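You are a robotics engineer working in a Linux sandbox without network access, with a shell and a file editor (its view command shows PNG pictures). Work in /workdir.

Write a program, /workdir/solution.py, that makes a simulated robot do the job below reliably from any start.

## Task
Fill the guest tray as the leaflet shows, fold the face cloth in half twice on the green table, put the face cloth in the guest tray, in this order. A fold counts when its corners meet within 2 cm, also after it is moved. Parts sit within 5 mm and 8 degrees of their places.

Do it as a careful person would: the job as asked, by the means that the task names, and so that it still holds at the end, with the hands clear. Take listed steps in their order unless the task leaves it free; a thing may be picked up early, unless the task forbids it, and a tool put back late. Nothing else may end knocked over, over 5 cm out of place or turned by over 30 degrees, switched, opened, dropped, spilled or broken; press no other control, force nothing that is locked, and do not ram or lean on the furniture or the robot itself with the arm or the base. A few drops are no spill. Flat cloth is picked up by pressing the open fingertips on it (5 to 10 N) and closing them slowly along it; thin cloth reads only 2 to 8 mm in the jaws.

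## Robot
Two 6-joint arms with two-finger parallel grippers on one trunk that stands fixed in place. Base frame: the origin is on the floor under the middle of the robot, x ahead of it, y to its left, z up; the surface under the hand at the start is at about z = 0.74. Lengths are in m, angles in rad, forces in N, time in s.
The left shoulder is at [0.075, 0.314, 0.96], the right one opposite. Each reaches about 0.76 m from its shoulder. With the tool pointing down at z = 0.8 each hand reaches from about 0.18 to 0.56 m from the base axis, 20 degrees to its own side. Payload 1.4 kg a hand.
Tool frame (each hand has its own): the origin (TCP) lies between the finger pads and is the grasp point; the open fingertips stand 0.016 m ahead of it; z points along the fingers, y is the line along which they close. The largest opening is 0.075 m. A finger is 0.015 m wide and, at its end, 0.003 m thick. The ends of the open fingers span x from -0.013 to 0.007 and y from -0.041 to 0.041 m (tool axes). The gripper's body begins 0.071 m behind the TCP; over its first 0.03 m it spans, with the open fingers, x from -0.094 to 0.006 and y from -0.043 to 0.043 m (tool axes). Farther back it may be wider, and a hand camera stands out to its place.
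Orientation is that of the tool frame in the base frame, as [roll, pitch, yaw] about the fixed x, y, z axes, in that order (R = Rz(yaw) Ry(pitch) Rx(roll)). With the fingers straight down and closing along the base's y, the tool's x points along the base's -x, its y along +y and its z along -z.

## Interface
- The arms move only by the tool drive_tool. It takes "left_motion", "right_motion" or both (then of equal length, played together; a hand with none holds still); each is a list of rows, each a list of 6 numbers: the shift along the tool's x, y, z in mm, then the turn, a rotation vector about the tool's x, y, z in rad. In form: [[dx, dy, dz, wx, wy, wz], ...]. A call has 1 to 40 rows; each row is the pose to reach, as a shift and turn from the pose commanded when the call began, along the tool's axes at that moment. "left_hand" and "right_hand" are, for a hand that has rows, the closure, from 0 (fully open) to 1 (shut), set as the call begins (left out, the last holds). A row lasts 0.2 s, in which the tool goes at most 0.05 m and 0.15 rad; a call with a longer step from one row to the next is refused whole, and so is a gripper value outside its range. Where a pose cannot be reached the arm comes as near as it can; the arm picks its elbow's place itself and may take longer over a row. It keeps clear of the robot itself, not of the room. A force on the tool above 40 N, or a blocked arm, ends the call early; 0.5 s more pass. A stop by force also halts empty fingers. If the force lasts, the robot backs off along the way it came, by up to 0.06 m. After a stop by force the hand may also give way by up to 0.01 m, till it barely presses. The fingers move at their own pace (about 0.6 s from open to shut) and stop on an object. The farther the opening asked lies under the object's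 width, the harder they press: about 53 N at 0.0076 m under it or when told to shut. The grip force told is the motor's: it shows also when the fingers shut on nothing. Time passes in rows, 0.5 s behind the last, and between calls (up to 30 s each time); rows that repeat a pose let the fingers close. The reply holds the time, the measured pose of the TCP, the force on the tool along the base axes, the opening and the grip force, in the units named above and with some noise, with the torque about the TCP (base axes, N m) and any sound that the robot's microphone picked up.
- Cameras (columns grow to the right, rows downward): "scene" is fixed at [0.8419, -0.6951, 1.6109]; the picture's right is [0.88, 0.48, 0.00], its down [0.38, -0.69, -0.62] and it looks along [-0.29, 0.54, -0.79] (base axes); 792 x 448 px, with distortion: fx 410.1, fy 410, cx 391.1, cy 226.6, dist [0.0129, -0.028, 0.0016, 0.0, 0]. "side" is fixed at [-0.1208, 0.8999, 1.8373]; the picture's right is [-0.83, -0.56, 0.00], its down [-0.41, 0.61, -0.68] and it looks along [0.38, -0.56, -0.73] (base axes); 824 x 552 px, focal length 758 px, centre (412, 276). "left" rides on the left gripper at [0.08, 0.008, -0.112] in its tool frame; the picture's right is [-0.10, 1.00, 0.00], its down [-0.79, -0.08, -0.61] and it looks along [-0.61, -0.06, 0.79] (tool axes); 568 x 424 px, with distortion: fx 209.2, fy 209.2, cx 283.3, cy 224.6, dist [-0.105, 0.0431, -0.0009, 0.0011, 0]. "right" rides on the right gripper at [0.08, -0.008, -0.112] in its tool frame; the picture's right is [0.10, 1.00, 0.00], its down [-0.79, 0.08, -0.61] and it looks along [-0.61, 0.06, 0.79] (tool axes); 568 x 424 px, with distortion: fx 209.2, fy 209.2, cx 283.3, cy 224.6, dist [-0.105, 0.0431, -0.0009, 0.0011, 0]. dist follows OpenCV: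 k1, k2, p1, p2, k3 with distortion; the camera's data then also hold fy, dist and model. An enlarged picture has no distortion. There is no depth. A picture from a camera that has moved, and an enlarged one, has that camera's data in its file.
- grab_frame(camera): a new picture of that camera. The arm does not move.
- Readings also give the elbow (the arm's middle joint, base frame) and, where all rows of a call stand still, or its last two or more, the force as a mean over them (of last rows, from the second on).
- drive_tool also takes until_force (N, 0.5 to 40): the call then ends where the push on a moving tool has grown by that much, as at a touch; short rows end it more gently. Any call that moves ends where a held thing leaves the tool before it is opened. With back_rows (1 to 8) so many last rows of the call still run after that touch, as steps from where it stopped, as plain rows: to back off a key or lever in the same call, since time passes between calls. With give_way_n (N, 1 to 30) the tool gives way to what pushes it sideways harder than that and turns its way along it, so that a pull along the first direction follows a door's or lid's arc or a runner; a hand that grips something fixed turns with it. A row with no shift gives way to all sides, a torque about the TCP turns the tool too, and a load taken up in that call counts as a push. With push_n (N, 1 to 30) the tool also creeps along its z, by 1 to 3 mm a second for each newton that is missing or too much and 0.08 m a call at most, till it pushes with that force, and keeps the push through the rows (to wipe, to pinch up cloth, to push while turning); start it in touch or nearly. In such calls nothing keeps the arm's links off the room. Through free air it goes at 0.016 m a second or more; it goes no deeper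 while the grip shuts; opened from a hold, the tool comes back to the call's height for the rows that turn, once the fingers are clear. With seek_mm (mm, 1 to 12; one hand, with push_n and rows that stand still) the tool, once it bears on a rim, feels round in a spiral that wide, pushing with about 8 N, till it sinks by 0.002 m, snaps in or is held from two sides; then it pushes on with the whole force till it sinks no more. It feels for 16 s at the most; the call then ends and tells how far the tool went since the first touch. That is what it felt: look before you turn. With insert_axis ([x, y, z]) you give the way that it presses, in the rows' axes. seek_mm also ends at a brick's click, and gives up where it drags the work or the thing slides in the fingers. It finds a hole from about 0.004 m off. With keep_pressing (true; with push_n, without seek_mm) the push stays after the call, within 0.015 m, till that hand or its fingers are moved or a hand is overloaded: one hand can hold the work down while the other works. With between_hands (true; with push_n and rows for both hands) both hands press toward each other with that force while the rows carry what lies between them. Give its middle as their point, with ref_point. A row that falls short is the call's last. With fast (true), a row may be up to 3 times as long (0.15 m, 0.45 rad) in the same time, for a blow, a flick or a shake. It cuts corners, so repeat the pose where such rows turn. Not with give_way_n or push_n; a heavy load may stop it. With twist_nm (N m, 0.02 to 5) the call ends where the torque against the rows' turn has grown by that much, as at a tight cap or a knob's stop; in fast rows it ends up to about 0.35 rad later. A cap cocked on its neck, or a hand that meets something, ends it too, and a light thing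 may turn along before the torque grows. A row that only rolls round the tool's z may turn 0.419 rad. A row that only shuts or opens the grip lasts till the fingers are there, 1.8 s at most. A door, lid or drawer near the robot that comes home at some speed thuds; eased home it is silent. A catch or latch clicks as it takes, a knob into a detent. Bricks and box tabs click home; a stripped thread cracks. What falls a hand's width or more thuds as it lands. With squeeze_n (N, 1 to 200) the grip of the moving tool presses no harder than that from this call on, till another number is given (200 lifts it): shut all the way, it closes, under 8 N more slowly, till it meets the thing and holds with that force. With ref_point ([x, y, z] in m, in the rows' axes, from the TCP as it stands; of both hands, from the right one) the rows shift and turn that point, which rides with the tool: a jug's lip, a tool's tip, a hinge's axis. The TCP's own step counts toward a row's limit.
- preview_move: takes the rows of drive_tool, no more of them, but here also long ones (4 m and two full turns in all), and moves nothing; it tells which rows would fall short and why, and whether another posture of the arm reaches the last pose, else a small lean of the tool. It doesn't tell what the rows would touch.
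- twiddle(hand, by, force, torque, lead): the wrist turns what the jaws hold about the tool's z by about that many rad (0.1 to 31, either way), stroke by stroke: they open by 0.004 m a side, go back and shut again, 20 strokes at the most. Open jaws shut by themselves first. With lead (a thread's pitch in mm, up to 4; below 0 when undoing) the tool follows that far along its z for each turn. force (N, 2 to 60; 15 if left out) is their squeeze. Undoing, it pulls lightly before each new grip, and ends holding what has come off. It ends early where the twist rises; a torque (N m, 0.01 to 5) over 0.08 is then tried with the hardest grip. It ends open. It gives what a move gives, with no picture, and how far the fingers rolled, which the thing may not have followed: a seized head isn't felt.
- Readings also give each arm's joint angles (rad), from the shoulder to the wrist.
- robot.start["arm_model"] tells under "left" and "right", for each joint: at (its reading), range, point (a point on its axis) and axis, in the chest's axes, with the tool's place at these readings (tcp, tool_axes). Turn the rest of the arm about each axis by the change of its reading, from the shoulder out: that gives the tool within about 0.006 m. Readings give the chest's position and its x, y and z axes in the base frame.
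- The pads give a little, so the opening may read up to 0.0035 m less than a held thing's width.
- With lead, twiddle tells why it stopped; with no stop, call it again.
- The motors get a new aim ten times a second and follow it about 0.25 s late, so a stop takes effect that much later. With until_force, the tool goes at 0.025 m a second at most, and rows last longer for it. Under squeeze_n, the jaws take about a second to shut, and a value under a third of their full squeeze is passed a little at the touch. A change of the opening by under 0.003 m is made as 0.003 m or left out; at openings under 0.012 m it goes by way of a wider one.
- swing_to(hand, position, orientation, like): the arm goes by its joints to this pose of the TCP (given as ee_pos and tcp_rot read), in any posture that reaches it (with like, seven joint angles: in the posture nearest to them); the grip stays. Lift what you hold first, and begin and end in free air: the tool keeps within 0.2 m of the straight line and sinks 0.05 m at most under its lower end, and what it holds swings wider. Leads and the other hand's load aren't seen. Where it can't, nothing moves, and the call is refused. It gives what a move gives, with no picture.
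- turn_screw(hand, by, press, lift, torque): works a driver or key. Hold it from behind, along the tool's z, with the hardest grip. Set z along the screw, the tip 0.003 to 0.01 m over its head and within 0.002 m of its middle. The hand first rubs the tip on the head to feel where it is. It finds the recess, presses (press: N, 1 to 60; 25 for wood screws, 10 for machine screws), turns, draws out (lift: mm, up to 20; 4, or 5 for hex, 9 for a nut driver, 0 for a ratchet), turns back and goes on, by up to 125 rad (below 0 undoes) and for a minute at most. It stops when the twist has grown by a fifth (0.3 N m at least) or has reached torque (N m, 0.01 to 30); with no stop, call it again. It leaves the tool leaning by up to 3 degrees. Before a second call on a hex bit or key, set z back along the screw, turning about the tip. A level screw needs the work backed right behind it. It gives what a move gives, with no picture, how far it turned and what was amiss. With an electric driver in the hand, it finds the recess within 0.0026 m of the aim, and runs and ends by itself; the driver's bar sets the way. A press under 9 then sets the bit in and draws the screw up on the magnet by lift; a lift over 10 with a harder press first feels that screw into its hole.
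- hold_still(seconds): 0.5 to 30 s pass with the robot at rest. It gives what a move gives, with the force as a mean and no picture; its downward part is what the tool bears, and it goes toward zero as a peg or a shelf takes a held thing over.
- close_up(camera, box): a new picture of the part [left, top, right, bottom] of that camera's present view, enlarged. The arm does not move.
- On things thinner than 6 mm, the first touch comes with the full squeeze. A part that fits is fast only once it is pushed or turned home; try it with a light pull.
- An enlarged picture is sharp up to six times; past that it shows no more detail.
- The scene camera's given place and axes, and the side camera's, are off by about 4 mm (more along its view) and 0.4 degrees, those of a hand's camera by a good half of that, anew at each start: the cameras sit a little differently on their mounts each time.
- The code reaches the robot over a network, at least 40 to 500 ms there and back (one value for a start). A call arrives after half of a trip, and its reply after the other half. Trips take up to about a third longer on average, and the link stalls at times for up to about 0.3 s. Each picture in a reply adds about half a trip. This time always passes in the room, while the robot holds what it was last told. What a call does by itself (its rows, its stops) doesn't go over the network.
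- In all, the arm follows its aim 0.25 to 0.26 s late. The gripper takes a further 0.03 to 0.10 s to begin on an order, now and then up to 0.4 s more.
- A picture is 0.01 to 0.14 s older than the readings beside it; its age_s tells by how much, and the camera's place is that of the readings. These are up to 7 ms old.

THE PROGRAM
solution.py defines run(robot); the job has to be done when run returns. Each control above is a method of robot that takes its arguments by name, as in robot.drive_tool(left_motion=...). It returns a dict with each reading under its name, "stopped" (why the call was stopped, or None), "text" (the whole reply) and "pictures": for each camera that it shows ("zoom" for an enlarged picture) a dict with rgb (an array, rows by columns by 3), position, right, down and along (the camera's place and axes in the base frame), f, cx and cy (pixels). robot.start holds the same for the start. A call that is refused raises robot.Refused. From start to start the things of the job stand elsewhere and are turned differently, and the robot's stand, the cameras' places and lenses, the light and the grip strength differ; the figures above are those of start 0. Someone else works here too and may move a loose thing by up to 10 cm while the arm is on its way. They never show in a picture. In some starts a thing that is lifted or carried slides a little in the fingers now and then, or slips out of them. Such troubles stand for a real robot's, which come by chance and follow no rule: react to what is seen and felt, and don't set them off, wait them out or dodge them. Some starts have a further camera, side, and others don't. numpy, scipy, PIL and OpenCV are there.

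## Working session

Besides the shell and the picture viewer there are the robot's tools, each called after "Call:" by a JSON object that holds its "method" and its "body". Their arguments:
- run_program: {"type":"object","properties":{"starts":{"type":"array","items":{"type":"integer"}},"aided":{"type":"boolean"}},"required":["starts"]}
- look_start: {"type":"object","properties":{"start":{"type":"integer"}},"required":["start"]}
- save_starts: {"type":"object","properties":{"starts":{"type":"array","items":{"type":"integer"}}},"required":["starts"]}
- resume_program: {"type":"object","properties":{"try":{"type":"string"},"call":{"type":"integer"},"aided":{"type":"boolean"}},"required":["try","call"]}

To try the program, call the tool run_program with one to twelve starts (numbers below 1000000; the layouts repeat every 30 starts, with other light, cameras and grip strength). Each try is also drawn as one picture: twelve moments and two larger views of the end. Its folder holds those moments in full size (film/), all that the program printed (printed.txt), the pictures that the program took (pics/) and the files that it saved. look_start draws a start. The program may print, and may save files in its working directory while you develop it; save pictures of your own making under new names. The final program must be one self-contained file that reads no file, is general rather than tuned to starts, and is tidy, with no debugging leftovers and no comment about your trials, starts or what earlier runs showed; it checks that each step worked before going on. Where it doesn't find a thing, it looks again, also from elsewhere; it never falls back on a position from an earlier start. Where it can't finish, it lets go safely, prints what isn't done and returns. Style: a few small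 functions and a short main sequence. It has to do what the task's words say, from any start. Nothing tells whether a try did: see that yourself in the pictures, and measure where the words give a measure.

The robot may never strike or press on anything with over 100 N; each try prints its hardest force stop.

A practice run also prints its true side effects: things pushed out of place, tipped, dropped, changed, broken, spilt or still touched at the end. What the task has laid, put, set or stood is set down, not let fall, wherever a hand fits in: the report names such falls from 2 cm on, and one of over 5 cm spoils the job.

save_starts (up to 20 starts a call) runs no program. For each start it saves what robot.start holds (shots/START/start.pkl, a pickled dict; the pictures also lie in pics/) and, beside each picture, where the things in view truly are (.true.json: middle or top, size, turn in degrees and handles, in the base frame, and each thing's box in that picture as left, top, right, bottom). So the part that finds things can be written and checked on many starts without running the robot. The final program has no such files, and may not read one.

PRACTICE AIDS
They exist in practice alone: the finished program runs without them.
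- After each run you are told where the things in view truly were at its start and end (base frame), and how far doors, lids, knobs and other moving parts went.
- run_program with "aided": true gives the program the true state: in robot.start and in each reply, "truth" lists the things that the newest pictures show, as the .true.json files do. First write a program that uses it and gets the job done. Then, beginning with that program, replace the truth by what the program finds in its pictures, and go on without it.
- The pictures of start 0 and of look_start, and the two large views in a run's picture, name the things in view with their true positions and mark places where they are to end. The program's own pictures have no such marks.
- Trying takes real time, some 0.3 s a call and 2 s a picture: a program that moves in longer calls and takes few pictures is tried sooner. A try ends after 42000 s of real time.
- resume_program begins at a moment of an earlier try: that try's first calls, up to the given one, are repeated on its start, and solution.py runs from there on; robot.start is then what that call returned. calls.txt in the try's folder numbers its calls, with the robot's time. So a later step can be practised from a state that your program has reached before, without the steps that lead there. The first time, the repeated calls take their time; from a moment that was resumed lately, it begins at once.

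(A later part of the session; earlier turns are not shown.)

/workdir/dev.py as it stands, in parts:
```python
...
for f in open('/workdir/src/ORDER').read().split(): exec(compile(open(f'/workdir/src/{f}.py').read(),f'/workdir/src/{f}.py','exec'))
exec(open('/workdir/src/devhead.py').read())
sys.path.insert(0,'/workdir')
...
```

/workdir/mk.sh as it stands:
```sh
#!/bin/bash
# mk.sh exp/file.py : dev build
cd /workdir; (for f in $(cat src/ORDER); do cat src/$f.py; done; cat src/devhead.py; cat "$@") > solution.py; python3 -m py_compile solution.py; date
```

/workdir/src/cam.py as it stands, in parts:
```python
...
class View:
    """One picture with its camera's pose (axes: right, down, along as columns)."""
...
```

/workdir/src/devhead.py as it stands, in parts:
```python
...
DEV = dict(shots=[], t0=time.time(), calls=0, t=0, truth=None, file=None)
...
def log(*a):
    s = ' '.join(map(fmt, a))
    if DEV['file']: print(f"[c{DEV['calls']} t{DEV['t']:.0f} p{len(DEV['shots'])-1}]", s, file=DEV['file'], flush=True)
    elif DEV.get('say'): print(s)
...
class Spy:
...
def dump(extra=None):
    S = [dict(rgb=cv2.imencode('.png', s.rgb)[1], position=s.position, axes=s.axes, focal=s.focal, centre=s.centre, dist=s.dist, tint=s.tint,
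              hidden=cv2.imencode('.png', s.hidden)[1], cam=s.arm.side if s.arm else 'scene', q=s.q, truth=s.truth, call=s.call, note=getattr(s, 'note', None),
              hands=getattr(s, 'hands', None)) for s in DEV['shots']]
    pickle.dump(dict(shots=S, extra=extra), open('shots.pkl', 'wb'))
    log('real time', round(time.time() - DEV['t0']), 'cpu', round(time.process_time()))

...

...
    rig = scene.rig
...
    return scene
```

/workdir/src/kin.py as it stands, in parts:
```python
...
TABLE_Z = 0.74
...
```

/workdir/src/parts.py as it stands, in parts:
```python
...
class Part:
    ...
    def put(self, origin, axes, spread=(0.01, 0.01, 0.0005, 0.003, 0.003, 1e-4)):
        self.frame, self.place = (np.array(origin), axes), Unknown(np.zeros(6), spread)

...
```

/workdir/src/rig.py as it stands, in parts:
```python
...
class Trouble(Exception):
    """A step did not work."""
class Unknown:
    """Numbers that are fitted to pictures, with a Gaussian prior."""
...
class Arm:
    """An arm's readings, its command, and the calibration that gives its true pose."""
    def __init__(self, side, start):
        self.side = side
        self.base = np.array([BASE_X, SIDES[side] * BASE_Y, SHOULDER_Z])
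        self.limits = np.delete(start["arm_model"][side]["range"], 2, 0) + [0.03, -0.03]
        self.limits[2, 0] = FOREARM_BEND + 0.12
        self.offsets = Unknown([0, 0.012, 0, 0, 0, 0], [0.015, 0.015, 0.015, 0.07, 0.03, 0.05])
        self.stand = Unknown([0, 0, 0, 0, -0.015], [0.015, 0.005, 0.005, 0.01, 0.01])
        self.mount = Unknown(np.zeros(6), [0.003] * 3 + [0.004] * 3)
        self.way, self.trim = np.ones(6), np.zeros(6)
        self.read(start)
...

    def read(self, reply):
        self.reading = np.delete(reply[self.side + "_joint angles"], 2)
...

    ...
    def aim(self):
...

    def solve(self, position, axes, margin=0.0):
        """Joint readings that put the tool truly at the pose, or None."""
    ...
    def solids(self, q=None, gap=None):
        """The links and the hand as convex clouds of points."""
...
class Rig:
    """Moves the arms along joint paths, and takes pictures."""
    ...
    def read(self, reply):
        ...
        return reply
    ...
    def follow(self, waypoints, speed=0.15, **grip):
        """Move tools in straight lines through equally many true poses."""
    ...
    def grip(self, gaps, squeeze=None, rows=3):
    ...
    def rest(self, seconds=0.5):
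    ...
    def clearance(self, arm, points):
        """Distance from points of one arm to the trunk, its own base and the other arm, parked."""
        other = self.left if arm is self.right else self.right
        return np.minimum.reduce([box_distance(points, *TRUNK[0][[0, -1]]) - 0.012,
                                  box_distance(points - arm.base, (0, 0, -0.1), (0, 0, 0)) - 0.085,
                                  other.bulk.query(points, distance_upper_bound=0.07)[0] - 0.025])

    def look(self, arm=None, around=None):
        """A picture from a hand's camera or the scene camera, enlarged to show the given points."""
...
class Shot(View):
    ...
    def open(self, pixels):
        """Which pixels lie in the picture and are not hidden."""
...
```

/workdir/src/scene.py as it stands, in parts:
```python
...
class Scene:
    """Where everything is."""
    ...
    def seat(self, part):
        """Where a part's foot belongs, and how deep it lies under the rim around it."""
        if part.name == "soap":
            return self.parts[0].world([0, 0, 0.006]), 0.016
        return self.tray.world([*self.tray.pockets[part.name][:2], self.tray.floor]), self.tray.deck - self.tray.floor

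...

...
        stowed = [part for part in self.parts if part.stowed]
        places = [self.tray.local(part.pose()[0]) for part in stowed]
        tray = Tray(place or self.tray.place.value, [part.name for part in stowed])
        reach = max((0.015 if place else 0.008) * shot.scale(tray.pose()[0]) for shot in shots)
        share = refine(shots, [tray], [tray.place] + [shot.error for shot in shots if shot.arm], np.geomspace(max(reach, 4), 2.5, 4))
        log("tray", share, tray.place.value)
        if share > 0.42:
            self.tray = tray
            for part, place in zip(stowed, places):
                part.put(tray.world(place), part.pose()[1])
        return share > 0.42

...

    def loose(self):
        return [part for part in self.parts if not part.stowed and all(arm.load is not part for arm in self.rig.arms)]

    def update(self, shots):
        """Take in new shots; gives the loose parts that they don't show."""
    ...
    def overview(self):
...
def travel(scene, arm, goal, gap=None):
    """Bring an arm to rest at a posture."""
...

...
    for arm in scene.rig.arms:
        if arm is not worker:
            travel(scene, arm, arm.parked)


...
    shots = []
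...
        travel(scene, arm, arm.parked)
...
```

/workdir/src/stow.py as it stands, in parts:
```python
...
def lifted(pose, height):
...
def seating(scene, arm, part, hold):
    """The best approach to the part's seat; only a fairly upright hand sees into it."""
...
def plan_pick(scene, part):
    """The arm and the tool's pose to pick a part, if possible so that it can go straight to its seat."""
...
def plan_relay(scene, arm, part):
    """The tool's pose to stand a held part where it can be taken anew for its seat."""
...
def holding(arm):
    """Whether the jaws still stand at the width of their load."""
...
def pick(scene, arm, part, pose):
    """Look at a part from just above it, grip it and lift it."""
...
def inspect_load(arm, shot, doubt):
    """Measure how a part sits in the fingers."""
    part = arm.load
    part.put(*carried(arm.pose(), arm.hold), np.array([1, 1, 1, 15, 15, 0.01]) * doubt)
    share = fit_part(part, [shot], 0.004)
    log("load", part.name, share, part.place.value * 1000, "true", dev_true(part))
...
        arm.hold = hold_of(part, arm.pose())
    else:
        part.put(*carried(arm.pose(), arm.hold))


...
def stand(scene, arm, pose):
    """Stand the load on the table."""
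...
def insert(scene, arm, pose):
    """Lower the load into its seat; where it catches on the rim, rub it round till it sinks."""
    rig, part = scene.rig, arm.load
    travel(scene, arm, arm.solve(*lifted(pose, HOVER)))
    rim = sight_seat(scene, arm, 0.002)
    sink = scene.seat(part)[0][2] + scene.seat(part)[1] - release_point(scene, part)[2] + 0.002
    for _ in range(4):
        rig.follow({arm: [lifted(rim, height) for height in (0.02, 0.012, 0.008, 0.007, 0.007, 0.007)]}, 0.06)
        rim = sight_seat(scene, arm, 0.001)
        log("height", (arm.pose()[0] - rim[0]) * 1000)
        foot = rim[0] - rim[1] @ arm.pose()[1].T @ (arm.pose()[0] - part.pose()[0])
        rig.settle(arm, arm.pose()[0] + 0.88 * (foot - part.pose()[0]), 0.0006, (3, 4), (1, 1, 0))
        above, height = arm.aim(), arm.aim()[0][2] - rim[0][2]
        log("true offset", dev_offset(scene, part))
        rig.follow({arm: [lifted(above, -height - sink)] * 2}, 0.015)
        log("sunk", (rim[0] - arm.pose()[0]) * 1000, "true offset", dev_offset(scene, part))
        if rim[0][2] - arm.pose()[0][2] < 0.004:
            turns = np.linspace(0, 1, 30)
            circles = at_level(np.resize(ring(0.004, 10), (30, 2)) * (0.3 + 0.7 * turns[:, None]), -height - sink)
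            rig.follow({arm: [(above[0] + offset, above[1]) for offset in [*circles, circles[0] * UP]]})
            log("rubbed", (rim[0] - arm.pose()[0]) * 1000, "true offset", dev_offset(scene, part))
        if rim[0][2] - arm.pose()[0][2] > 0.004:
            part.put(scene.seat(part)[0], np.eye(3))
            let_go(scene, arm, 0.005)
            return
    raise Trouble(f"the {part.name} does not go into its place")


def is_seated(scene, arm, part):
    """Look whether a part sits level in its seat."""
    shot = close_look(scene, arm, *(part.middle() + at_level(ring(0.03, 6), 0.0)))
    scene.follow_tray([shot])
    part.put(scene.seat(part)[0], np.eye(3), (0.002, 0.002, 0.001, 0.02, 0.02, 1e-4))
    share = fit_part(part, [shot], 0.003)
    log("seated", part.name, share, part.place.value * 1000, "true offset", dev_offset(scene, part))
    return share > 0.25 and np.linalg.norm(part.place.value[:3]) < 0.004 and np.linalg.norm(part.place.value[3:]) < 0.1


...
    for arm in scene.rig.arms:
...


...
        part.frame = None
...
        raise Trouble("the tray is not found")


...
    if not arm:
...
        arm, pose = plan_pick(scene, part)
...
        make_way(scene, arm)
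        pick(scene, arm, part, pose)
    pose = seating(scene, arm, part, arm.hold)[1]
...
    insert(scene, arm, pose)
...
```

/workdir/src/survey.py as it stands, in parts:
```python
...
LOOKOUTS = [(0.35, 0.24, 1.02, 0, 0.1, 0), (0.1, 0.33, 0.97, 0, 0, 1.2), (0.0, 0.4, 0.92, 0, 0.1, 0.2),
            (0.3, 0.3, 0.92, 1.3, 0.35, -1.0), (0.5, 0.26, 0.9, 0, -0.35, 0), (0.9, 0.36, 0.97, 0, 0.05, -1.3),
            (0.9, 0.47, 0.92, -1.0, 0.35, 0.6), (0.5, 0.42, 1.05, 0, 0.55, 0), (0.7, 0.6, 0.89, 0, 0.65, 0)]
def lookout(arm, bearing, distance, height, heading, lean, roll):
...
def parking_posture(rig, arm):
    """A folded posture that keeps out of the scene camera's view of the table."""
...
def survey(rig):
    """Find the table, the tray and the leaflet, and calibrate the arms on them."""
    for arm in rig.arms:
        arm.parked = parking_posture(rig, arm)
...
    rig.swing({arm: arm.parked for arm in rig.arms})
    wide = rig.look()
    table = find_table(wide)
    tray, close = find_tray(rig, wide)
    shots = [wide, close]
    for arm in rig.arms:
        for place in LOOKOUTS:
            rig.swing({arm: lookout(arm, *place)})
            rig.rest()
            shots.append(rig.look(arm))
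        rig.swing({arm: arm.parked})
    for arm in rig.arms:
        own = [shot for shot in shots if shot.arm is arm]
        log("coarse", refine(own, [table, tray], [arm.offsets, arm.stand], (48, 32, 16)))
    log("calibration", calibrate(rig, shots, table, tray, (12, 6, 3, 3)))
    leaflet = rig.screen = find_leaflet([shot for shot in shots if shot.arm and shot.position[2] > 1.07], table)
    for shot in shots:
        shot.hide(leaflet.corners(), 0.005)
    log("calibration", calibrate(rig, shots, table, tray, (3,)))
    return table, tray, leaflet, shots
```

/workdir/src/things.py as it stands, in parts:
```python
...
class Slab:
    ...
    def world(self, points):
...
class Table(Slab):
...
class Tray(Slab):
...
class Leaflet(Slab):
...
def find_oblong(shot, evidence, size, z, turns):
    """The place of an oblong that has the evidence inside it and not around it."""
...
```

View /workdir/v/s.png

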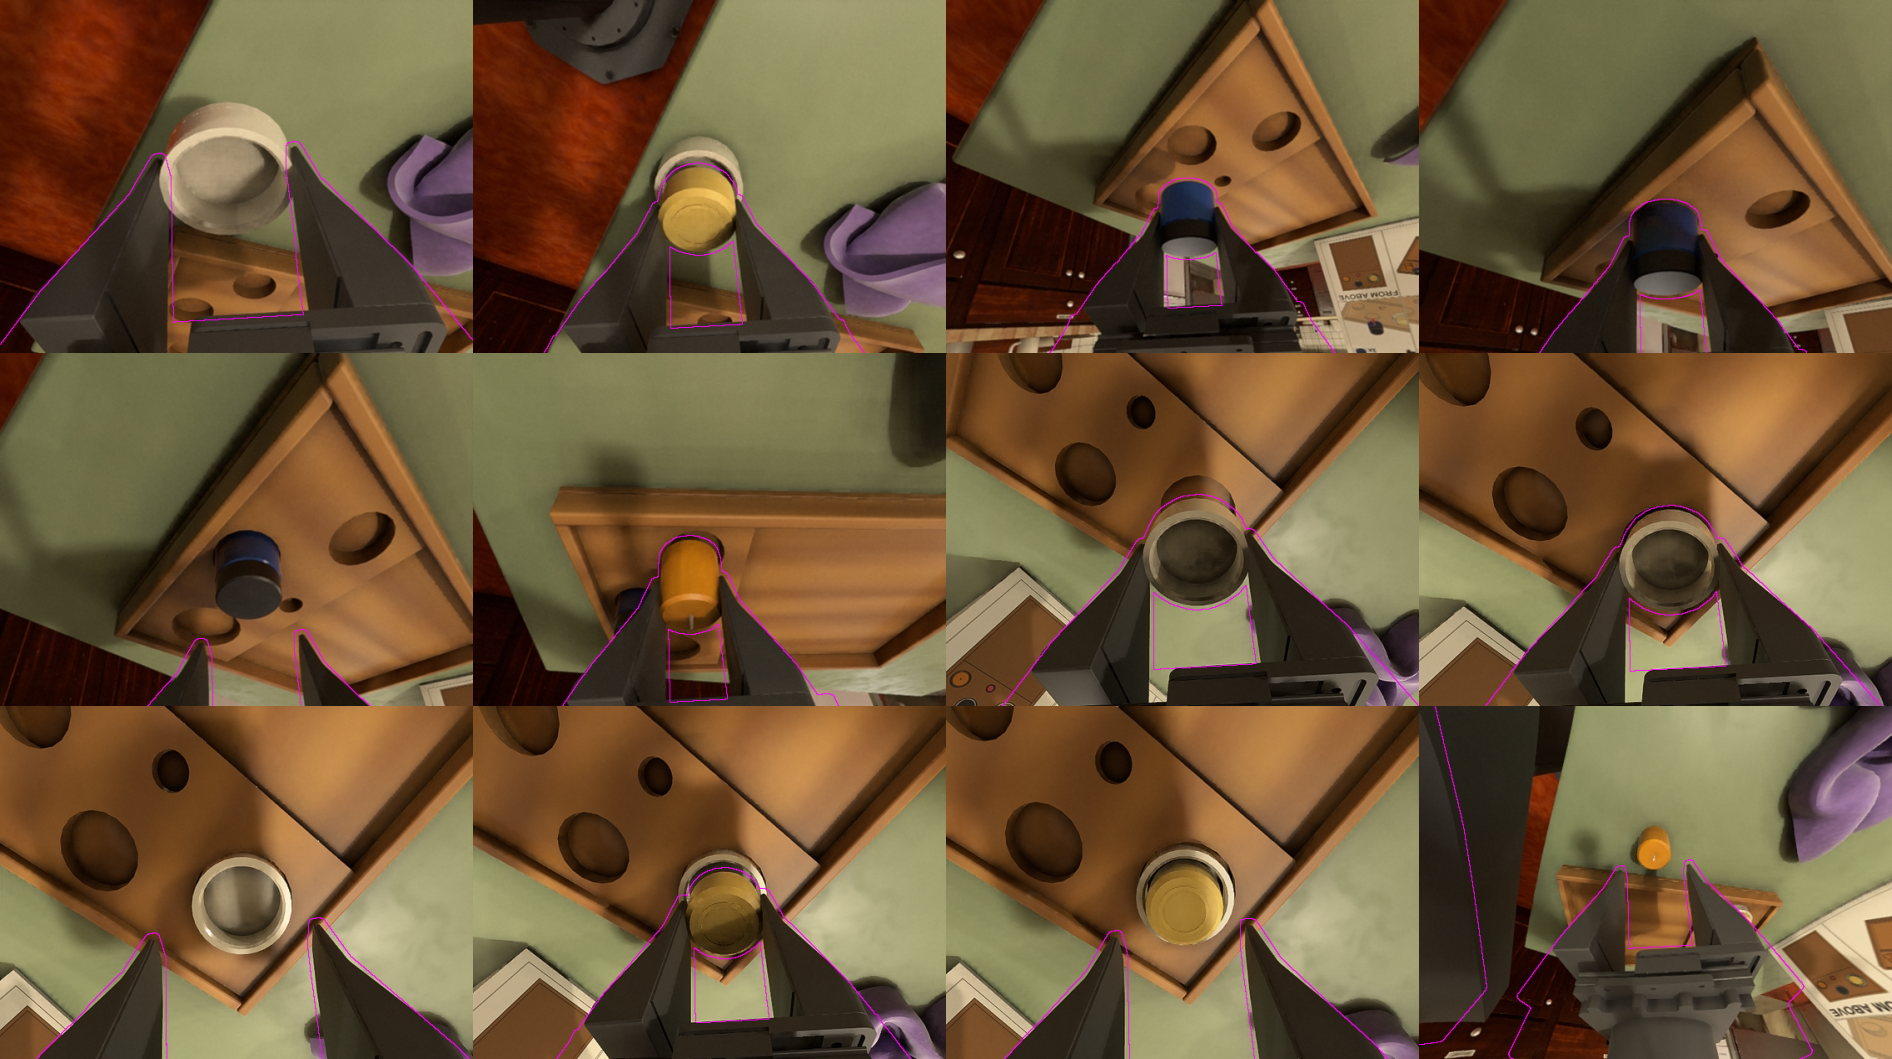

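```bash
cd /workdir && python3 - <<'E'
p='/workdir/src/rig.py'; s=open(p).read()
s=s.replace('''        if not np.array_equal(other.bulk[0], other.goal):
            other.bulk = other.goal.copy(), cKDTree(np.concatenate(other.solids(other.goal)))
''','').replace("other.bulk[1].query","other.bulk.query").replace("        self.bulk = None, None\n","")
s=s.replace("its own base and the other arm.","its own base and the other arm, parked.")
s=s.replace("self.goal, self.sent, self.parked, self.load, self.hold = self.q.copy(), None, None, None, None","self.goal = self.q.copy()\n        self.sent = self.parked = self.bulk = self.load = self.hold = None")
open(p,'w').write(s)
p='/workdir/src/survey.py'; s=open(p).read()
s=s.replace("        arm.parked = parking_posture(rig, arm)\n","        arm.parked = parking_posture(rig, arm)\n        arm.bulk = cKDTree(np.concatenate(arm.solids(arm.parked)))\n")
open(p,'w').write(s)
p='/workdir/src/scene.py'; s=open(p).read()
s=s.replace("world([0, 0, 0.005]), 0.017","world([0, 0, 0.006]), 0.016")
s=s.replace('''    def follow_tray(self, shots):
        """Fit the tray, with what is in it, where it was; tells whether it is there."""''','''    def follow_tray(self, shots, place=None):
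        """Fit the tray, with what is in it, where it was or at a new place; tells whether it is there."""''')
s=s.replace("tray = Tray(self.tray.place.value, [","tray = Tray(place or self.tray.place.value, [")
s=s.replace("reach = max(0.008 * shot.scale","reach = max((0.015 if place else 0.008) * shot.scale")
s=s.replace('''    def loose(self):''','''    def find_tray_again(self, shots):
        """Look for a tray that was moved, in one shot after the other."""
        turns = self.tray.place.value[2] + np.radians(np.arange(-87, 88, 3))
        return self.follow_tray(shots) or any(
            self.follow_tray(shots, find_oblong(shot, is_wood, Tray.size, TABLE_Z + 0.015, turns)) for shot in shots)

    def loose(self):''').replace("share > 0.35","share > 0.42")
s+='''

def make_way(scene, worker=None):
    for arm in scene.rig.arms:
        if arm is not worker:
            travel(scene, arm, arm.parked)


def look_round(scene, places=(0, 2, 7)):
    """Shots from some of each hand's lookouts and from the scene camera."""
    shots = []
    for arm in sorted(scene.rig.arms, key=lambda arm: np.allclose(arm.goal, arm.parked)):
        for place in places:
            travel(scene, arm, lookout(arm, *LOOKOUTS[place]))
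            shots.append(scene.rig.look(arm))
        travel(scene, arm, arm.parked)
    return [scene.overview()] + shots
'''
open(p,'w').write(s)
p='/workdir/src/stow.py'; s=open(p).read()
s=s.replace("(0.02, 0.01, 0.006, 0.005, 0.005, 0.005)","(0.02, 0.012, 0.008, 0.007, 0.007, 0.007)")
s=s.replace("    if share > 0.4:\n        arm.hold","    if share > 0.25:\n        arm.hold").replace("return share > 0.4 and","return share > 0.25 and")
s=s[:s.index("def make_way")]+'''def back_off(scene):
    """After a trouble: let empty fingers open, and raise the hands off the table."""
    scene.rig.rest()
    for arm in scene.rig.arms:
        low = TABLE_Z + 0.09 - arm.aim()[0][2]
        if not holding(arm) and low > 0:
            scene.rig.grip({arm: arm.gap + 0.014})
        if low > 0 and arm.solve(*lifted(arm.aim(), low)) is not None:
            scene.rig.follow({arm: [lifted(arm.aim(), low)]}, 0.07)


def take_stock(scene, shots):
    """Find the tray, the cloth and the loose parts, from all lookouts if need be."""
    found, missing = scene.find_tray_again(shots), scene.update(shots)
    if missing or not found:
        shots = look_round(scene, range(len(LOOKOUTS)))
        found, missing = scene.find_tray_again(shots), scene.update(shots)
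    log("stock", found, [part.name for part in missing])
    for part in missing:
        part.frame = None
    if not found:
        raise Trouble("the tray is not found")


def move_on(scene, part):
    """Take a part one step on: into its seat, or to where the hand for that can take it."""
    arm = next((arm for arm in scene.rig.arms if arm.load), None)
    if not arm:
        if not part.frame:
            raise Trouble(f"the {part.name} is not found")
        arm, pose = plan_pick(scene, part)
        if not pose:
            raise Trouble(f"the {part.name} is out of reach")
        make_way(scene, arm)
        pick(scene, arm, part, pose)
    pose = seating(scene, arm, part, arm.hold)[1]
    if not pose:
        return stand(scene, arm, plan_relay(scene, arm, part))
    insert(scene, arm, pose)
    part.stowed = is_seated(scene, arm, part)
    if not part.stowed:
        raise Trouble(f"the {part.name} does not sit in its place")


def stow(scene, part):
    """Put a part in its place, looking round anew after each trouble."""
    troubles = []
    for _ in range(12):
        try:
            move_on(scene, part)
        except Trouble as trouble:
            log("TROUBLE", trouble)
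            troubles.append(trouble)
            back_off(scene)
            take_stock(scene, look_round(scene))
        if part.stowed:
            return
        if len(troubles) > 5:
            raise troubles[-1]
    raise Trouble(f"the {part.name} does not get to its place")
'''
open(p,'w').write(s)
p='/workdir/src/devhead.py'; s=open(p).read()
s+='''
def dev_save(scene, name='state.pkl'):
    rig = scene.rig
    D = dict(table=scene.table.place.value, tray=scene.tray.place.value, leaflet=scene.leaflet.place.value, scene_error=rig.scene_error.value,
             tints={(k.side if k else 'scene'): v for k, v in rig.tints.items()}, lenses={k: {a: b for a, b in v.__dict__.items() if a != 'rgb'} for k, v in rig.lenses.items()},
             parts=[(p.frame and p.pose(), p.stowed) for p in scene.parts], calls=DEV['calls'],
             arms=[dict(offsets=a.offsets.value, stand=a.stand.value, mount=a.mount.value, **{k: getattr(a, k) for k in ('way', 'trim', 'goal', 'sent', 'parked', 'eye', 'limits', 'base', 'side')}) for a in rig.arms])
    pickle.dump(D, open(name, 'wb')); log('SAVED', name, DEV['calls'])
def dev_load(robot, D):
    rig = Rig.__new__(Rig); rig.robot = robot; rig.arms = []
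    for d in D['arms']:
        a = Arm.__new__(Arm); a.__dict__.update(d); a.load = a.hold = None
        for k in ('offsets', 'stand', 'mount'): setattr(a, k, Unknown(d[k], 0.001))
        a.read(robot.start); a.bulk = cKDTree(np.concatenate(a.solids(a.parked))); rig.arms.append(a)
    rig.left, rig.right = rig.arms; rig.scene_error = Unknown(D['scene_error'], 0.001)
    rig.tints = {getattr(rig, k, None): v for k, v in D['tints'].items()}; rig.lenses = {}
    for k, v in D['lenses'].items(): rig.lenses[k] = View.__new__(View); rig.lenses[k].__dict__.update(v)
    scene = Scene(rig, Table(D['table']), Tray(D['tray']), Leaflet(D['leaflet'])); rig.screen = scene.leaflet
    for p, (pose, stowed) in zip(scene.parts, D['parts']):
        p.stowed = stowed
        if pose: p.put(*pose)
    DEV['calls'] = D['calls']
    return scene
'''
open(p,'w').write(s)
E
cat > exp/e5.py <<'E'
def run(robot):
    rig=Rig(Spy(robot))
    try:
        table,tray,leaflet,shots=survey(rig)
        scene=Scene(rig,table,tray,leaflet)
        for s in shots: s.screen=leaflet
        take_stock(scene,[scene.overview(),shots[2],shots[4],shots[9],shots[11],shots[17]])
        for part in scene.parts: stow(scene,part)
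        make_way(scene,None)
        dev_save(scene)
    except Exception:
        log(traceback.format_exc()); print(traceback.format_exc()[-200:])
    finally:
        dump(dict(table=table.place.value,tray=tray.place.value,leaflet=leaflet.place.value))
E
./mk.sh exp/e5.py
```

```text
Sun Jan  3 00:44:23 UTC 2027
```

Call:
{"method": "run_program", "body": {"starts": [0,1,2,3,4,5,6,7,8,9,11,20], "aided": true}}

```text
start 0: the program ran to its end; ended at 334 s after 183 calls; force stops 0; side effects: none; picture: runs/011_start0/film.png
truly, at the start (base frame, m): guest tray middle [0.494, -0.181, 0.753], turned 104.0 degrees; round soap dish middle [0.315, 0.438, 0.751], turned 122.0 degrees; round honey soap middle [0.547, 0.342, 0.754], turned -68.0 degrees; hand salve pot middle [0.645, 0.225, 0.761], turned -125.0 degrees; votive candle middle [0.38, 0.326, 0.765], turned -129.0 degrees; lip balm tube middle [0.373, 0.241, 0.773], turned -109.0 degrees; face cloth middle [0.483, 0.064, 0.763], its own corners [[0.505, 0.058, 0.743], [0.509, -0.043, 0.747], [0.458, 0.081, 0.798], [0.541, 0.178, 0.743]], 24% lying open; green table top [0.61, 0.05, 0.74], turned -90.0 degrees; guest tray top [0.545, -0.169, 0.746], turned 104.0 degrees
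truly, at the end (base frame, m): guest tray middle [0.494, -0.181, 0.753], turned 104.0 degrees; round soap dish middle [0.412, -0.264, 0.757], turned -18.0 degrees; round honey soap middle [0.413, -0.264, 0.766], turned -157.0 degrees; hand salve pot middle [0.368, -0.19, 0.767], turned -153.0 degrees; votive candle middle [0.397, -0.129, 0.771], turned 158.0 degrees; lip balm tube middle [0.425, -0.19, 0.779], turned 177.0 degrees; face cloth middle [0.483, 0.064, 0.763], its own corners [[0.505, 0.058, 0.743], [0.509, -0.043, 0.747], [0.458, 0.081, 0.798], [0.541, 0.178, 0.743]], 24% lying open; green table top [0.61, 0.05, 0.74], turned -90.0 degrees; guest tray top [0.545, -0.169, 0.746], turned 104.0 degrees

start 1: the program ran to its end; ended at 425 s after 205 calls; force stops 0; side effects: none; picture: runs/011_start1/film.png
truly, at the start (base frame, m): guest tray middle [0.424, -0.289, 0.753], turned -80.0 degrees; round soap dish middle [0.579, 0.086, 0.751], turned -13.0 degrees; round honey soap middle [0.298, 0.025, 0.754], turned -94.0 degrees; hand salve pot middle [0.536, 0.176, 0.761], turned 9.0 degrees; votive candle middle [0.723, 0.288, 0.765], turned -126.0 degrees; lip balm tube middle [0.294, 0.165, 0.773], turned -80.0 degrees; face cloth middle [0.439, 0.009, 0.761], its own corners [[0.457, 0.0, 0.743], [0.485, -0.09, 0.751], [0.476, -0.089, 0.771], [0.479, 0.144, 0.743]], 26% lying open; green table top [0.56, -0.05, 0.74], turned -90.0 degrees; guest tray top [0.373, -0.298, 0.746], turned -80.0 degrees; guest tray leaflet middle [0.754, -0.163, 0.873], turned -94.0 degrees
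truly, at the end (base frame, m): guest tray middle [0.424, -0.289, 0.753], turned -80.0 degrees; round soap dish middle [0.514, -0.211, 0.757], turned -55.0 degrees; round honey soap middle [0.515, -0.212, 0.766], turned -122.0 degrees; hand salve pot middle [0.549, -0.288, 0.767], turned -61.0 degrees; votive candle middle [0.517, -0.347, 0.771], turned 65.0 degrees; lip balm tube middle [0.493, -0.286, 0.779], turned 6.0 degrees; face cloth middle [0.439, 0.009, 0.761], its own corners [[0.457, 0.0, 0.743], [0.485, -0.09, 0.751], [0.476, -0.089, 0.771], [0.479, 0.144, 0.743]], 26% lying open; green table top [0.56, -0.05, 0.74], turned -90.0 degrees; guest tray top [0.373, -0.298, 0.746], turned -80.0 degrees

start 2: the program ran to its end; ended at 357 s after 195 calls; force stops 0; side effects: none; picture: runs/011_start2/film.png
truly, at the start (base frame, m): guest tray middle [0.522, -0.146, 0.753], turned 103.0 degrees; round soap dish middle [0.659, 0.436, 0.751], turned 175.0 degrees; round honey soap middle [0.313, 0.382, 0.754], turned 87.0 degrees; hand salve pot middle [0.537, 0.484, 0.761], turned 3.0 degrees; votive candle middle [0.368, 0.18, 0.765], turned 54.0 degrees; lip balm tube middle [0.462, 0.41, 0.773], turned -51.0 degrees; face cloth middle [0.516, 0.185, 0.763], its own corners [[0.541, 0.176, 0.743], [0.511, 0.074, 0.749], [0.559, 0.18, 0.791], [0.593, 0.284, 0.743]], 23% lying open; green table top [0.61, 0.1, 0.74], turned -90.0 degrees; guest tray top [0.572, -0.134, 0.746], turned 103.0 degrees
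truly, at the end (base frame, m): guest tray middle [0.522, -0.146, 0.753], turned 103.0 degrees; round soap dish middle [0.439, -0.227, 0.757], turned 42.0 degrees; round honey soap middle [0.44, -0.226, 0.766], turned -38.0 degrees; hand salve pot middle [0.397, -0.155, 0.767], turned -98.0 degrees; votive candle middle [0.426, -0.092, 0.771], turned 13.0 degrees; lip balm tube middle [0.453, -0.154, 0.779], turned -149.0 degrees; face cloth middle [0.516, 0.185, 0.763], its own corners [[0.541, 0.176, 0.743], [0.511, 0.074, 0.749], [0.559, 0.18, 0.791], [0.593, 0.284, 0.743]], 23% lying open; green table top [0.61, 0.1, 0.74], turned -90.0 degrees; guest tray top [0.572, -0.134, 0.746], turned 103.0 degrees

start 3: the program ran to its end; ended at 343 s after 192 calls; force stops 0; side effects: none; picture: runs/011_start3/film.png
truly, at the start (base frame, m): guest tray middle [0.475, -0.27, 0.753], turned 176.0 degrees; round soap dish middle [0.513, 0.249, 0.751], turned -104.0 degrees; round honey soap middle [0.409, 0.286, 0.754], turned -87.0 degrees; hand salve pot middle [0.323, 0.177, 0.761], turned -53.0 degrees; votive candle middle [0.33, 0.036, 0.765], turned 67.0 degrees; lip balm tube middle [0.404, 0.182, 0.773], turned -85.0 degrees; face cloth middle [0.453, 0.048, 0.758], its own corners [[0.495, 0.029, 0.743], [0.515, -0.065, 0.747], [0.402, 0.035, 0.743], [0.483, 0.17, 0.743]], 31% lying open; green table top [0.61, -0.05, 0.74], turned -90.0 degrees; guest tray top [0.478, -0.218, 0.746], turned 176.0 degrees
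truly, at the end (base frame, m): guest tray middle [0.475, -0.27, 0.753], turned 176.0 degrees; round soap dish middle [0.529, -0.374, 0.757], turned -151.0 degrees; round honey soap middle [0.53, -0.373, 0.766], turned -137.0 degrees; hand salve pot middle [0.446, -0.393, 0.767], turned -171.0 degrees; votive candle middle [0.396, -0.347, 0.771], turned -8.0 degrees; lip balm tube middle [0.463, -0.337, 0.779], turned -173.0 degrees; face cloth middle [0.453, 0.048, 0.758], its own corners [[0.495, 0.029, 0.743], [0.515, -0.065, 0.747], [0.402, 0.035, 0.743], [0.483, 0.17, 0.743]], 31% lying open; green table top [0.61, -0.05, 0.74], turned -90.0 degrees; guest tray top [0.478, -0.218, 0.746], turned 176.0 degrees

start 4: the program ran to its end; ended at 413 s after 216 calls; force stops 0; side effects: none; picture: runs/011_start4/film.png
truly, at the start (base frame, m): guest tray middle [0.476, -0.182, 0.753], turned -89.0 degrees; round soap dish middle [0.53, 0.209, 0.751], turned 19.0 degrees; round honey soap middle [0.311, 0.183, 0.754], turned -62.0 degrees; hand salve pot middle [0.539, 0.307, 0.761], turned 49.0 degrees; votive candle middle [0.332, 0.373, 0.765], turned 96.0 degrees; lip balm tube middle [0.391, 0.212, 0.773], turned -106.0 degrees; face cloth middle [0.439, 0.059, 0.761], its own corners [[0.457, 0.05, 0.743], [0.485, -0.04, 0.751], [0.476, -0.039, 0.771], [0.479, 0.194, 0.743]], 26% lying open; green table top [0.56, 0.0, 0.74], turned -90.0 degrees; guest tray top [0.424, -0.183, 0.746], turned -89.0 degrees
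truly, at the end (base frame, m): guest tray middle [0.476, -0.182, 0.753], turned -89.0 degrees; round soap dish middle [0.577, -0.118, 0.757], turned -41.0 degrees; round honey soap middle [0.578, -0.12, 0.766], turned -91.0 degrees; hand salve pot middle [0.602, -0.2, 0.767], turned -49.0 degrees; votive candle middle [0.56, -0.256, 0.771], turned -110.0 degrees; lip balm tube middle [0.545, -0.188, 0.779], turned -92.0 degrees; face cloth middle [0.439, 0.059, 0.761], its own corners [[0.457, 0.05, 0.743], [0.485, -0.04, 0.751], [0.476, -0.039, 0.771], [0.479, 0.194, 0.743]], 26% lying open; green table top [0.56, 0.0, 0.74], turned -90.0 degrees; guest tray top [0.424, -0.183, 0.746], turned -89.0 degrees

start 5: the program ran to its end; ended at 518 s after 244 calls; force stops 0; side effects: none; picture: runs/011_start5/film.png
truly, at the start (base frame, m): guest tray middle [0.514, -0.254, 0.753], turned 116.0 degrees; round soap dish middle [0.642, 0.275, 0.751], turned 13.0 degrees; round honey soap middle [0.39, 0.206, 0.754], turned 178.0 degrees; hand salve pot middle [0.595, 0.081, 0.761], turned 59.0 degrees; votive candle middle [0.495, 0.369, 0.765], turned -48.0 degrees; lip balm tube middle [0.553, 0.281, 0.773], turned -115.0 degrees; face cloth middle [0.489, 0.059, 0.761], its own corners [[0.507, 0.05, 0.743], [0.535, -0.04, 0.751], [0.526, -0.039, 0.771], [0.529, 0.194, 0.743]], 26% lying open; green table top [0.61, 0.0, 0.74], turned -90.0 degrees; guest tray top [0.561, -0.231, 0.746], turned 116.0 degrees
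truly, at the end (base frame, m): guest tray middle [0.514, -0.254, 0.753], turned 116.0 degrees; round soap dish middle [0.452, -0.352, 0.757], turned -82.0 degrees; round honey soap middle [0.453, -0.355, 0.766], turned 68.0 degrees; hand salve pot middle [0.393, -0.29, 0.767], turned -5.0 degrees; votive candle middle [0.409, -0.224, 0.771], turned -74.0 degrees; lip balm tube middle [0.449, -0.276, 0.779], turned 147.0 degrees; face cloth middle [0.489, 0.059, 0.761], its own corners [[0.507, 0.05, 0.743], [0.535, -0.04, 0.751], [0.526, -0.039, 0.771], [0.529, 0.194, 0.743]], 26% lying open; green table top [0.61, 0.0, 0.74], turned -90.0 degrees; guest tray top [0.561, -0.231, 0.746], turned 116.0 degrees

start 6: the program ran to its end; ended at 407 s after 194 calls; force stops 0; side effects: none; picture: runs/011_start6/film.png
truly, at the start (base frame, m): guest tray middle [0.49, -0.192, 0.753], turned 168.0 degrees; round soap dish middle [0.748, 0.284, 0.751], turned 126.0 degrees; round honey soap middle [0.634, 0.195, 0.754], turned -131.0 degrees; hand salve pot middle [0.694, 0.431, 0.761], turned -4.0 degrees; votive candle middle [0.386, 0.182, 0.765], turned -64.0 degrees; lip balm tube middle [0.422, 0.314, 0.773], turned -93.0 degrees; face cloth middle [0.539, 0.109, 0.761], its own corners [[0.557, 0.1, 0.743], [0.585, 0.011, 0.751], [0.576, 0.011, 0.771], [0.579, 0.244, 0.743]], 26% lying open; green table top [0.66, 0.05, 0.74], turned -90.0 degrees; guest tray top [0.501, -0.142, 0.746], turned 168.0 degrees
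truly, at the end (base frame, m): guest tray middle [0.49, -0.192, 0.753], turned 168.0 degrees; round soap dish middle [0.356, -0.004, 0.751], turned 82.0 degrees; round honey soap middle [0.634, 0.195, 0.754], turned -131.0 degrees; hand salve pot middle [0.694, 0.431, 0.761], turned -4.0 degrees; votive candle middle [0.386, 0.182, 0.765], turned -64.0 degrees; lip balm tube middle [0.422, 0.314, 0.773], turned -93.0 degrees; face cloth middle [0.539, 0.109, 0.761], its own corners [[0.557, 0.1, 0.743], [0.585, 0.011, 0.751], [0.576, 0.011, 0.771], [0.579, 0.244, 0.743]], 26% lying open; green table top [0.66, 0.05, 0.74], turned -90.0 degrees; guest tray top [0.501, -0.142, 0.746], turned 168.0 degrees
, arm, part, pose)
    ~~~~^^^^^^^^^^^^^^^^^^^^^^^^
  File "solution.py", line 1252, in pick
    raise Trouble(f"the {part.name} is not where it was")
<run_path>.Trouble: the dish is not where it was

start 7: the program ran to its end; ended at 748 s after 389 calls; force stops 0; side effects: none; picture: runs/011_start7/film.png
truly, at the start (base frame, m): guest tray middle [0.494, -0.202, 0.753], turned -70.0 degrees; round soap dish middle [0.515, 0.358, 0.751], turned 13.0 degrees; round honey soap middle [0.33, 0.288, 0.754], turned -59.0 degrees; hand salve pot middle [0.596, 0.236, 0.761], turned 71.0 degrees; votive candle middle [0.444, 0.223, 0.765], turned 167.0 degrees; lip balm tube middle [0.38, 0.367, 0.773], turned -87.0 degrees; face cloth middle [0.545, 0.084, 0.763], its own corners [[0.569, 0.08, 0.743], [0.575, -0.022, 0.749], [0.522, 0.102, 0.8], [0.602, 0.194, 0.743]], 23% lying open; green table top [0.61, 0.05, 0.74], turned -90.0 degrees; guest tray top [0.445, -0.22, 0.746], turned -70.0 degrees
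truly, at the end (base frame, m): guest tray middle [0.49, -0.205, 0.753], turned -69.0 degrees; round soap dish middle [0.563, -0.11, 0.757], turned -82.0 degrees; round honey soap middle [0.563, -0.111, 0.766], turned -126.0 degrees; hand salve pot middle [0.613, -0.18, 0.767], turned -59.0 degrees; votive candle middle [0.3, 0.0, 0.765], turned 128.0 degrees; lip balm tube middle [0.38, 0.367, 0.773], turned -87.0 degrees; face cloth middle [0.545, 0.084, 0.763], its own corners [[0.569, 0.08, 0.743], [0.575, -0.022, 0.749], [0.522, 0.102, 0.8], [0.602, 0.194, 0.743]], 23% lying open; green table top [0.61, 0.05, 0.74], turned -90.0 degrees; guest tray top [0.441, -0.223, 0.746], turned -69.0 degrees
arm, part, pose)
    ~~~~^^^^^^^^^^^^^^^^^^^^^^^^
  File "solution.py", line 1252, in pick
    raise Trouble(f"the {part.name} is not where it was")
<run_path>.Trouble: the candle is not where it was

start 8: the program ran to its end; ended at 608 s after 303 calls; force stops 0; side effects: none; picture: runs/011_start8/film.png
truly, at the start (base frame, m): guest tray middle [0.547, -0.289, 0.753], turned 82.0 degrees; round soap dish middle [0.65, 0.159, 0.751], turned 148.0 degrees; round honey soap middle [0.567, 0.23, 0.754], turned 106.0 degrees; hand salve pot middle [0.397, 0.037, 0.761], turned -175.0 degrees; votive candle middle [0.433, 0.182, 0.765], turned 107.0 degrees; lip balm tube middle [0.527, 0.144, 0.773], turned -55.0 degrees; face cloth middle [0.539, -0.041, 0.761], its own corners [[0.557, -0.05, 0.743], [0.585, -0.14, 0.751], [0.576, -0.139, 0.771], [0.579, 0.094, 0.743]], 26% lying open; green table top [0.66, -0.1, 0.74], turned -90.0 degrees; guest tray top [0.599, -0.296, 0.746], turned 82.0 degrees
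truly, at the end (base frame, m): guest tray middle [0.545, -0.286, 0.753], turned 85.0 degrees; round soap dish middle [0.44, -0.338, 0.757], turned 53.0 degrees; round honey soap middle [0.439, -0.337, 0.766], turned -50.0 degrees; hand salve pot middle [0.423, -0.254, 0.767], turned -124.0 degrees; votive candle middle [0.47, -0.205, 0.771], turned 92.0 degrees; lip balm tube middle [0.479, -0.272, 0.779], turned -121.0 degrees; face cloth middle [0.539, -0.041, 0.761], its own corners [[0.557, -0.05, 0.743], [0.585, -0.14, 0.751], [0.576, -0.139, 0.771], [0.579, 0.094, 0.743]], 26% lying open; green table top [0.66, -0.1, 0.74], turned -90.0 degrees; guest tray top [0.597, -0.291, 0.746], turned 85.0 degrees

start 9: the program ran to its end; ended at 466 s after 237 calls; force stops 0; side effects: none; picture: runs/011_start9/film.png
truly, at the start (base frame, m): guest tray middle [0.431, -0.243, 0.753], turned 40.0 degrees; round soap dish middle [0.551, 0.252, 0.751], turned 174.0 degrees; round honey soap middle [0.528, 0.135, 0.754], turned 46.0 degrees; hand salve pot middle [0.621, 0.37, 0.761], turned -19.0 degrees; votive candle middle [0.476, 0.332, 0.765], turned -98.0 degrees; lip balm tube middle [0.415, 0.324, 0.773], turned -60.0 degrees; face cloth middle [0.439, 0.059, 0.761], its own corners [[0.457, 0.05, 0.743], [0.485, -0.04, 0.751], [0.476, -0.039, 0.771], [0.479, 0.194, 0.743]], 26% lying open; green table top [0.56, 0.0, 0.74], turned -90.0 degrees; guest tray top [0.465, -0.282, 0.746], turned 40.0 degrees
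truly, at the end (base frame, m): guest tray middle [0.431, -0.243, 0.753], turned 40.0 degrees; round soap dish middle [0.321, -0.206, 0.757], turned 170.0 degrees; round honey soap middle [0.32, -0.204, 0.766], turned -40.0 degrees; hand salve pot middle [0.367, -0.136, 0.767], turned -83.0 degrees; votive candle middle [0.436, -0.131, 0.771], turned 171.0 degrees; lip balm tube middle [0.414, -0.182, 0.766], turned -73.0 degrees; face cloth middle [0.439, 0.059, 0.761], its own corners [[0.457, 0.05, 0.743], [0.485, -0.04, 0.751], [0.476, -0.039, 0.771], [0.479, 0.194, 0.743]], 26% lying open; green table top [0.56, 0.0, 0.74], turned -90.0 degrees; guest tray top [0.465, -0.282, 0.746], turned 40.0 degrees

start 11: the program ran to its end; ended at 359 s after 190 calls; force stops 0; side effects: none; picture: runs/011_start11/film.png
truly, at the start (base frame, m): guest tray middle [0.379, -0.123, 0.753], turned -67.0 degrees; round soap dish middle [0.275, 0.483, 0.751], turned 76.0 degrees; round honey soap middle [0.233, 0.185, 0.754], turned -177.0 degrees; hand salve pot middle [0.502, 0.446, 0.761], turned -45.0 degrees; votive candle middle [0.226, 0.304, 0.765], turned 52.0 degrees; lip balm tube middle [0.41, 0.451, 0.773], turned -99.0 degrees; face cloth middle [0.394, 0.211, 0.757], its own corners [[0.438, 0.189, 0.743], [0.455, 0.091, 0.749], [0.338, 0.241, 0.743], [0.457, 0.335, 0.743]], 36% lying open; green table top [0.51, 0.1, 0.74], turned -90.0 degrees; guest tray top [0.331, -0.143, 0.746], turned -67.0 degrees; guest tray leaflet middle [0.701, 0.149, 0.873], turned -87.0 degrees
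truly, at the end (base frame, m): guest tray middle [0.379, -0.123, 0.753], turned -67.0 degrees; round soap dish middle [0.448, -0.031, 0.757], turned 101.0 degrees; round honey soap middle [0.448, -0.031, 0.766], turned -66.0 degrees; hand salve pot middle [0.502, -0.092, 0.767], turned 150.0 degrees; votive candle middle [0.483, -0.159, 0.771], turned -53.0 degrees; lip balm tube middle [0.446, -0.104, 0.779], turned 129.0 degrees; face cloth middle [0.394, 0.211, 0.757], its own corners [[0.438, 0.189, 0.743], [0.455, 0.091, 0.749], [0.338, 0.241, 0.743], [0.457, 0.335, 0.743]], 36% lying open; green table top [0.51, 0.1, 0.74], turned -90.0 degrees; guest tray top [0.331, -0.143, 0.746], turned -67.0 degrees

start 20: the program ran to its end; ended at 537 s after 288 calls; force stops 0; side effects: none; picture: runs/011_start20/film.png
truly, at the start (base frame, m): guest tray middle [0.511, -0.137, 0.753], turned -175.0 degrees; round soap dish middle [0.398, 0.449, 0.751], turned 30.0 degrees; round honey soap middle [0.385, 0.308, 0.754], turned -178.0 degrees; hand salve pot middle [0.756, 0.228, 0.761], turned -180.0 degrees; votive candle middle [0.43, 0.121, 0.765], turned -13.0 degrees; lip balm tube middle [0.493, 0.439, 0.773], turned -103.0 degrees; face cloth middle [0.539, 0.159, 0.761], its own corners [[0.557, 0.15, 0.743], [0.585, 0.06, 0.751], [0.576, 0.061, 0.771], [0.579, 0.294, 0.743]], 26% lying open; green table top [0.66, 0.1, 0.74], turned -90.0 degrees; guest tray top [0.506, -0.086, 0.746], turned -175.0 degrees
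truly, at the end (base frame, m): guest tray middle [0.436, -0.146, 0.753], turned -176.0 degrees; round soap dish middle [0.501, -0.244, 0.757], turned -88.0 degrees; round honey soap middle [0.502, -0.242, 0.766], turned 56.0 degrees; hand salve pot middle [0.354, 0.068, 0.761], turned 116.0 degrees; votive candle middle [0.43, 0.121, 0.765], turned -13.0 degrees; lip balm tube middle [0.493, 0.439, 0.773], turned -103.0 degrees; face cloth middle [0.539, 0.159, 0.761], its own corners [[0.557, 0.15, 0.743], [0.585, 0.06, 0.751], [0.576, 0.061, 0.771], [0.579, 0.294, 0.743]], 26% lying open; green table top [0.66, 0.1, 0.74], turned -90.0 degrees; guest tray top [0.432, -0.095, 0.746], turned -176.0 degrees
e, arm, part, pose)
    ~~~~^^^^^^^^^^^^^^^^^^^^^^^^
  File "solution.py", line 1252, in pick
    raise Trouble(f"the {part.name} is not where it was")
<run_path>.Trouble: the pot is not where it was
```

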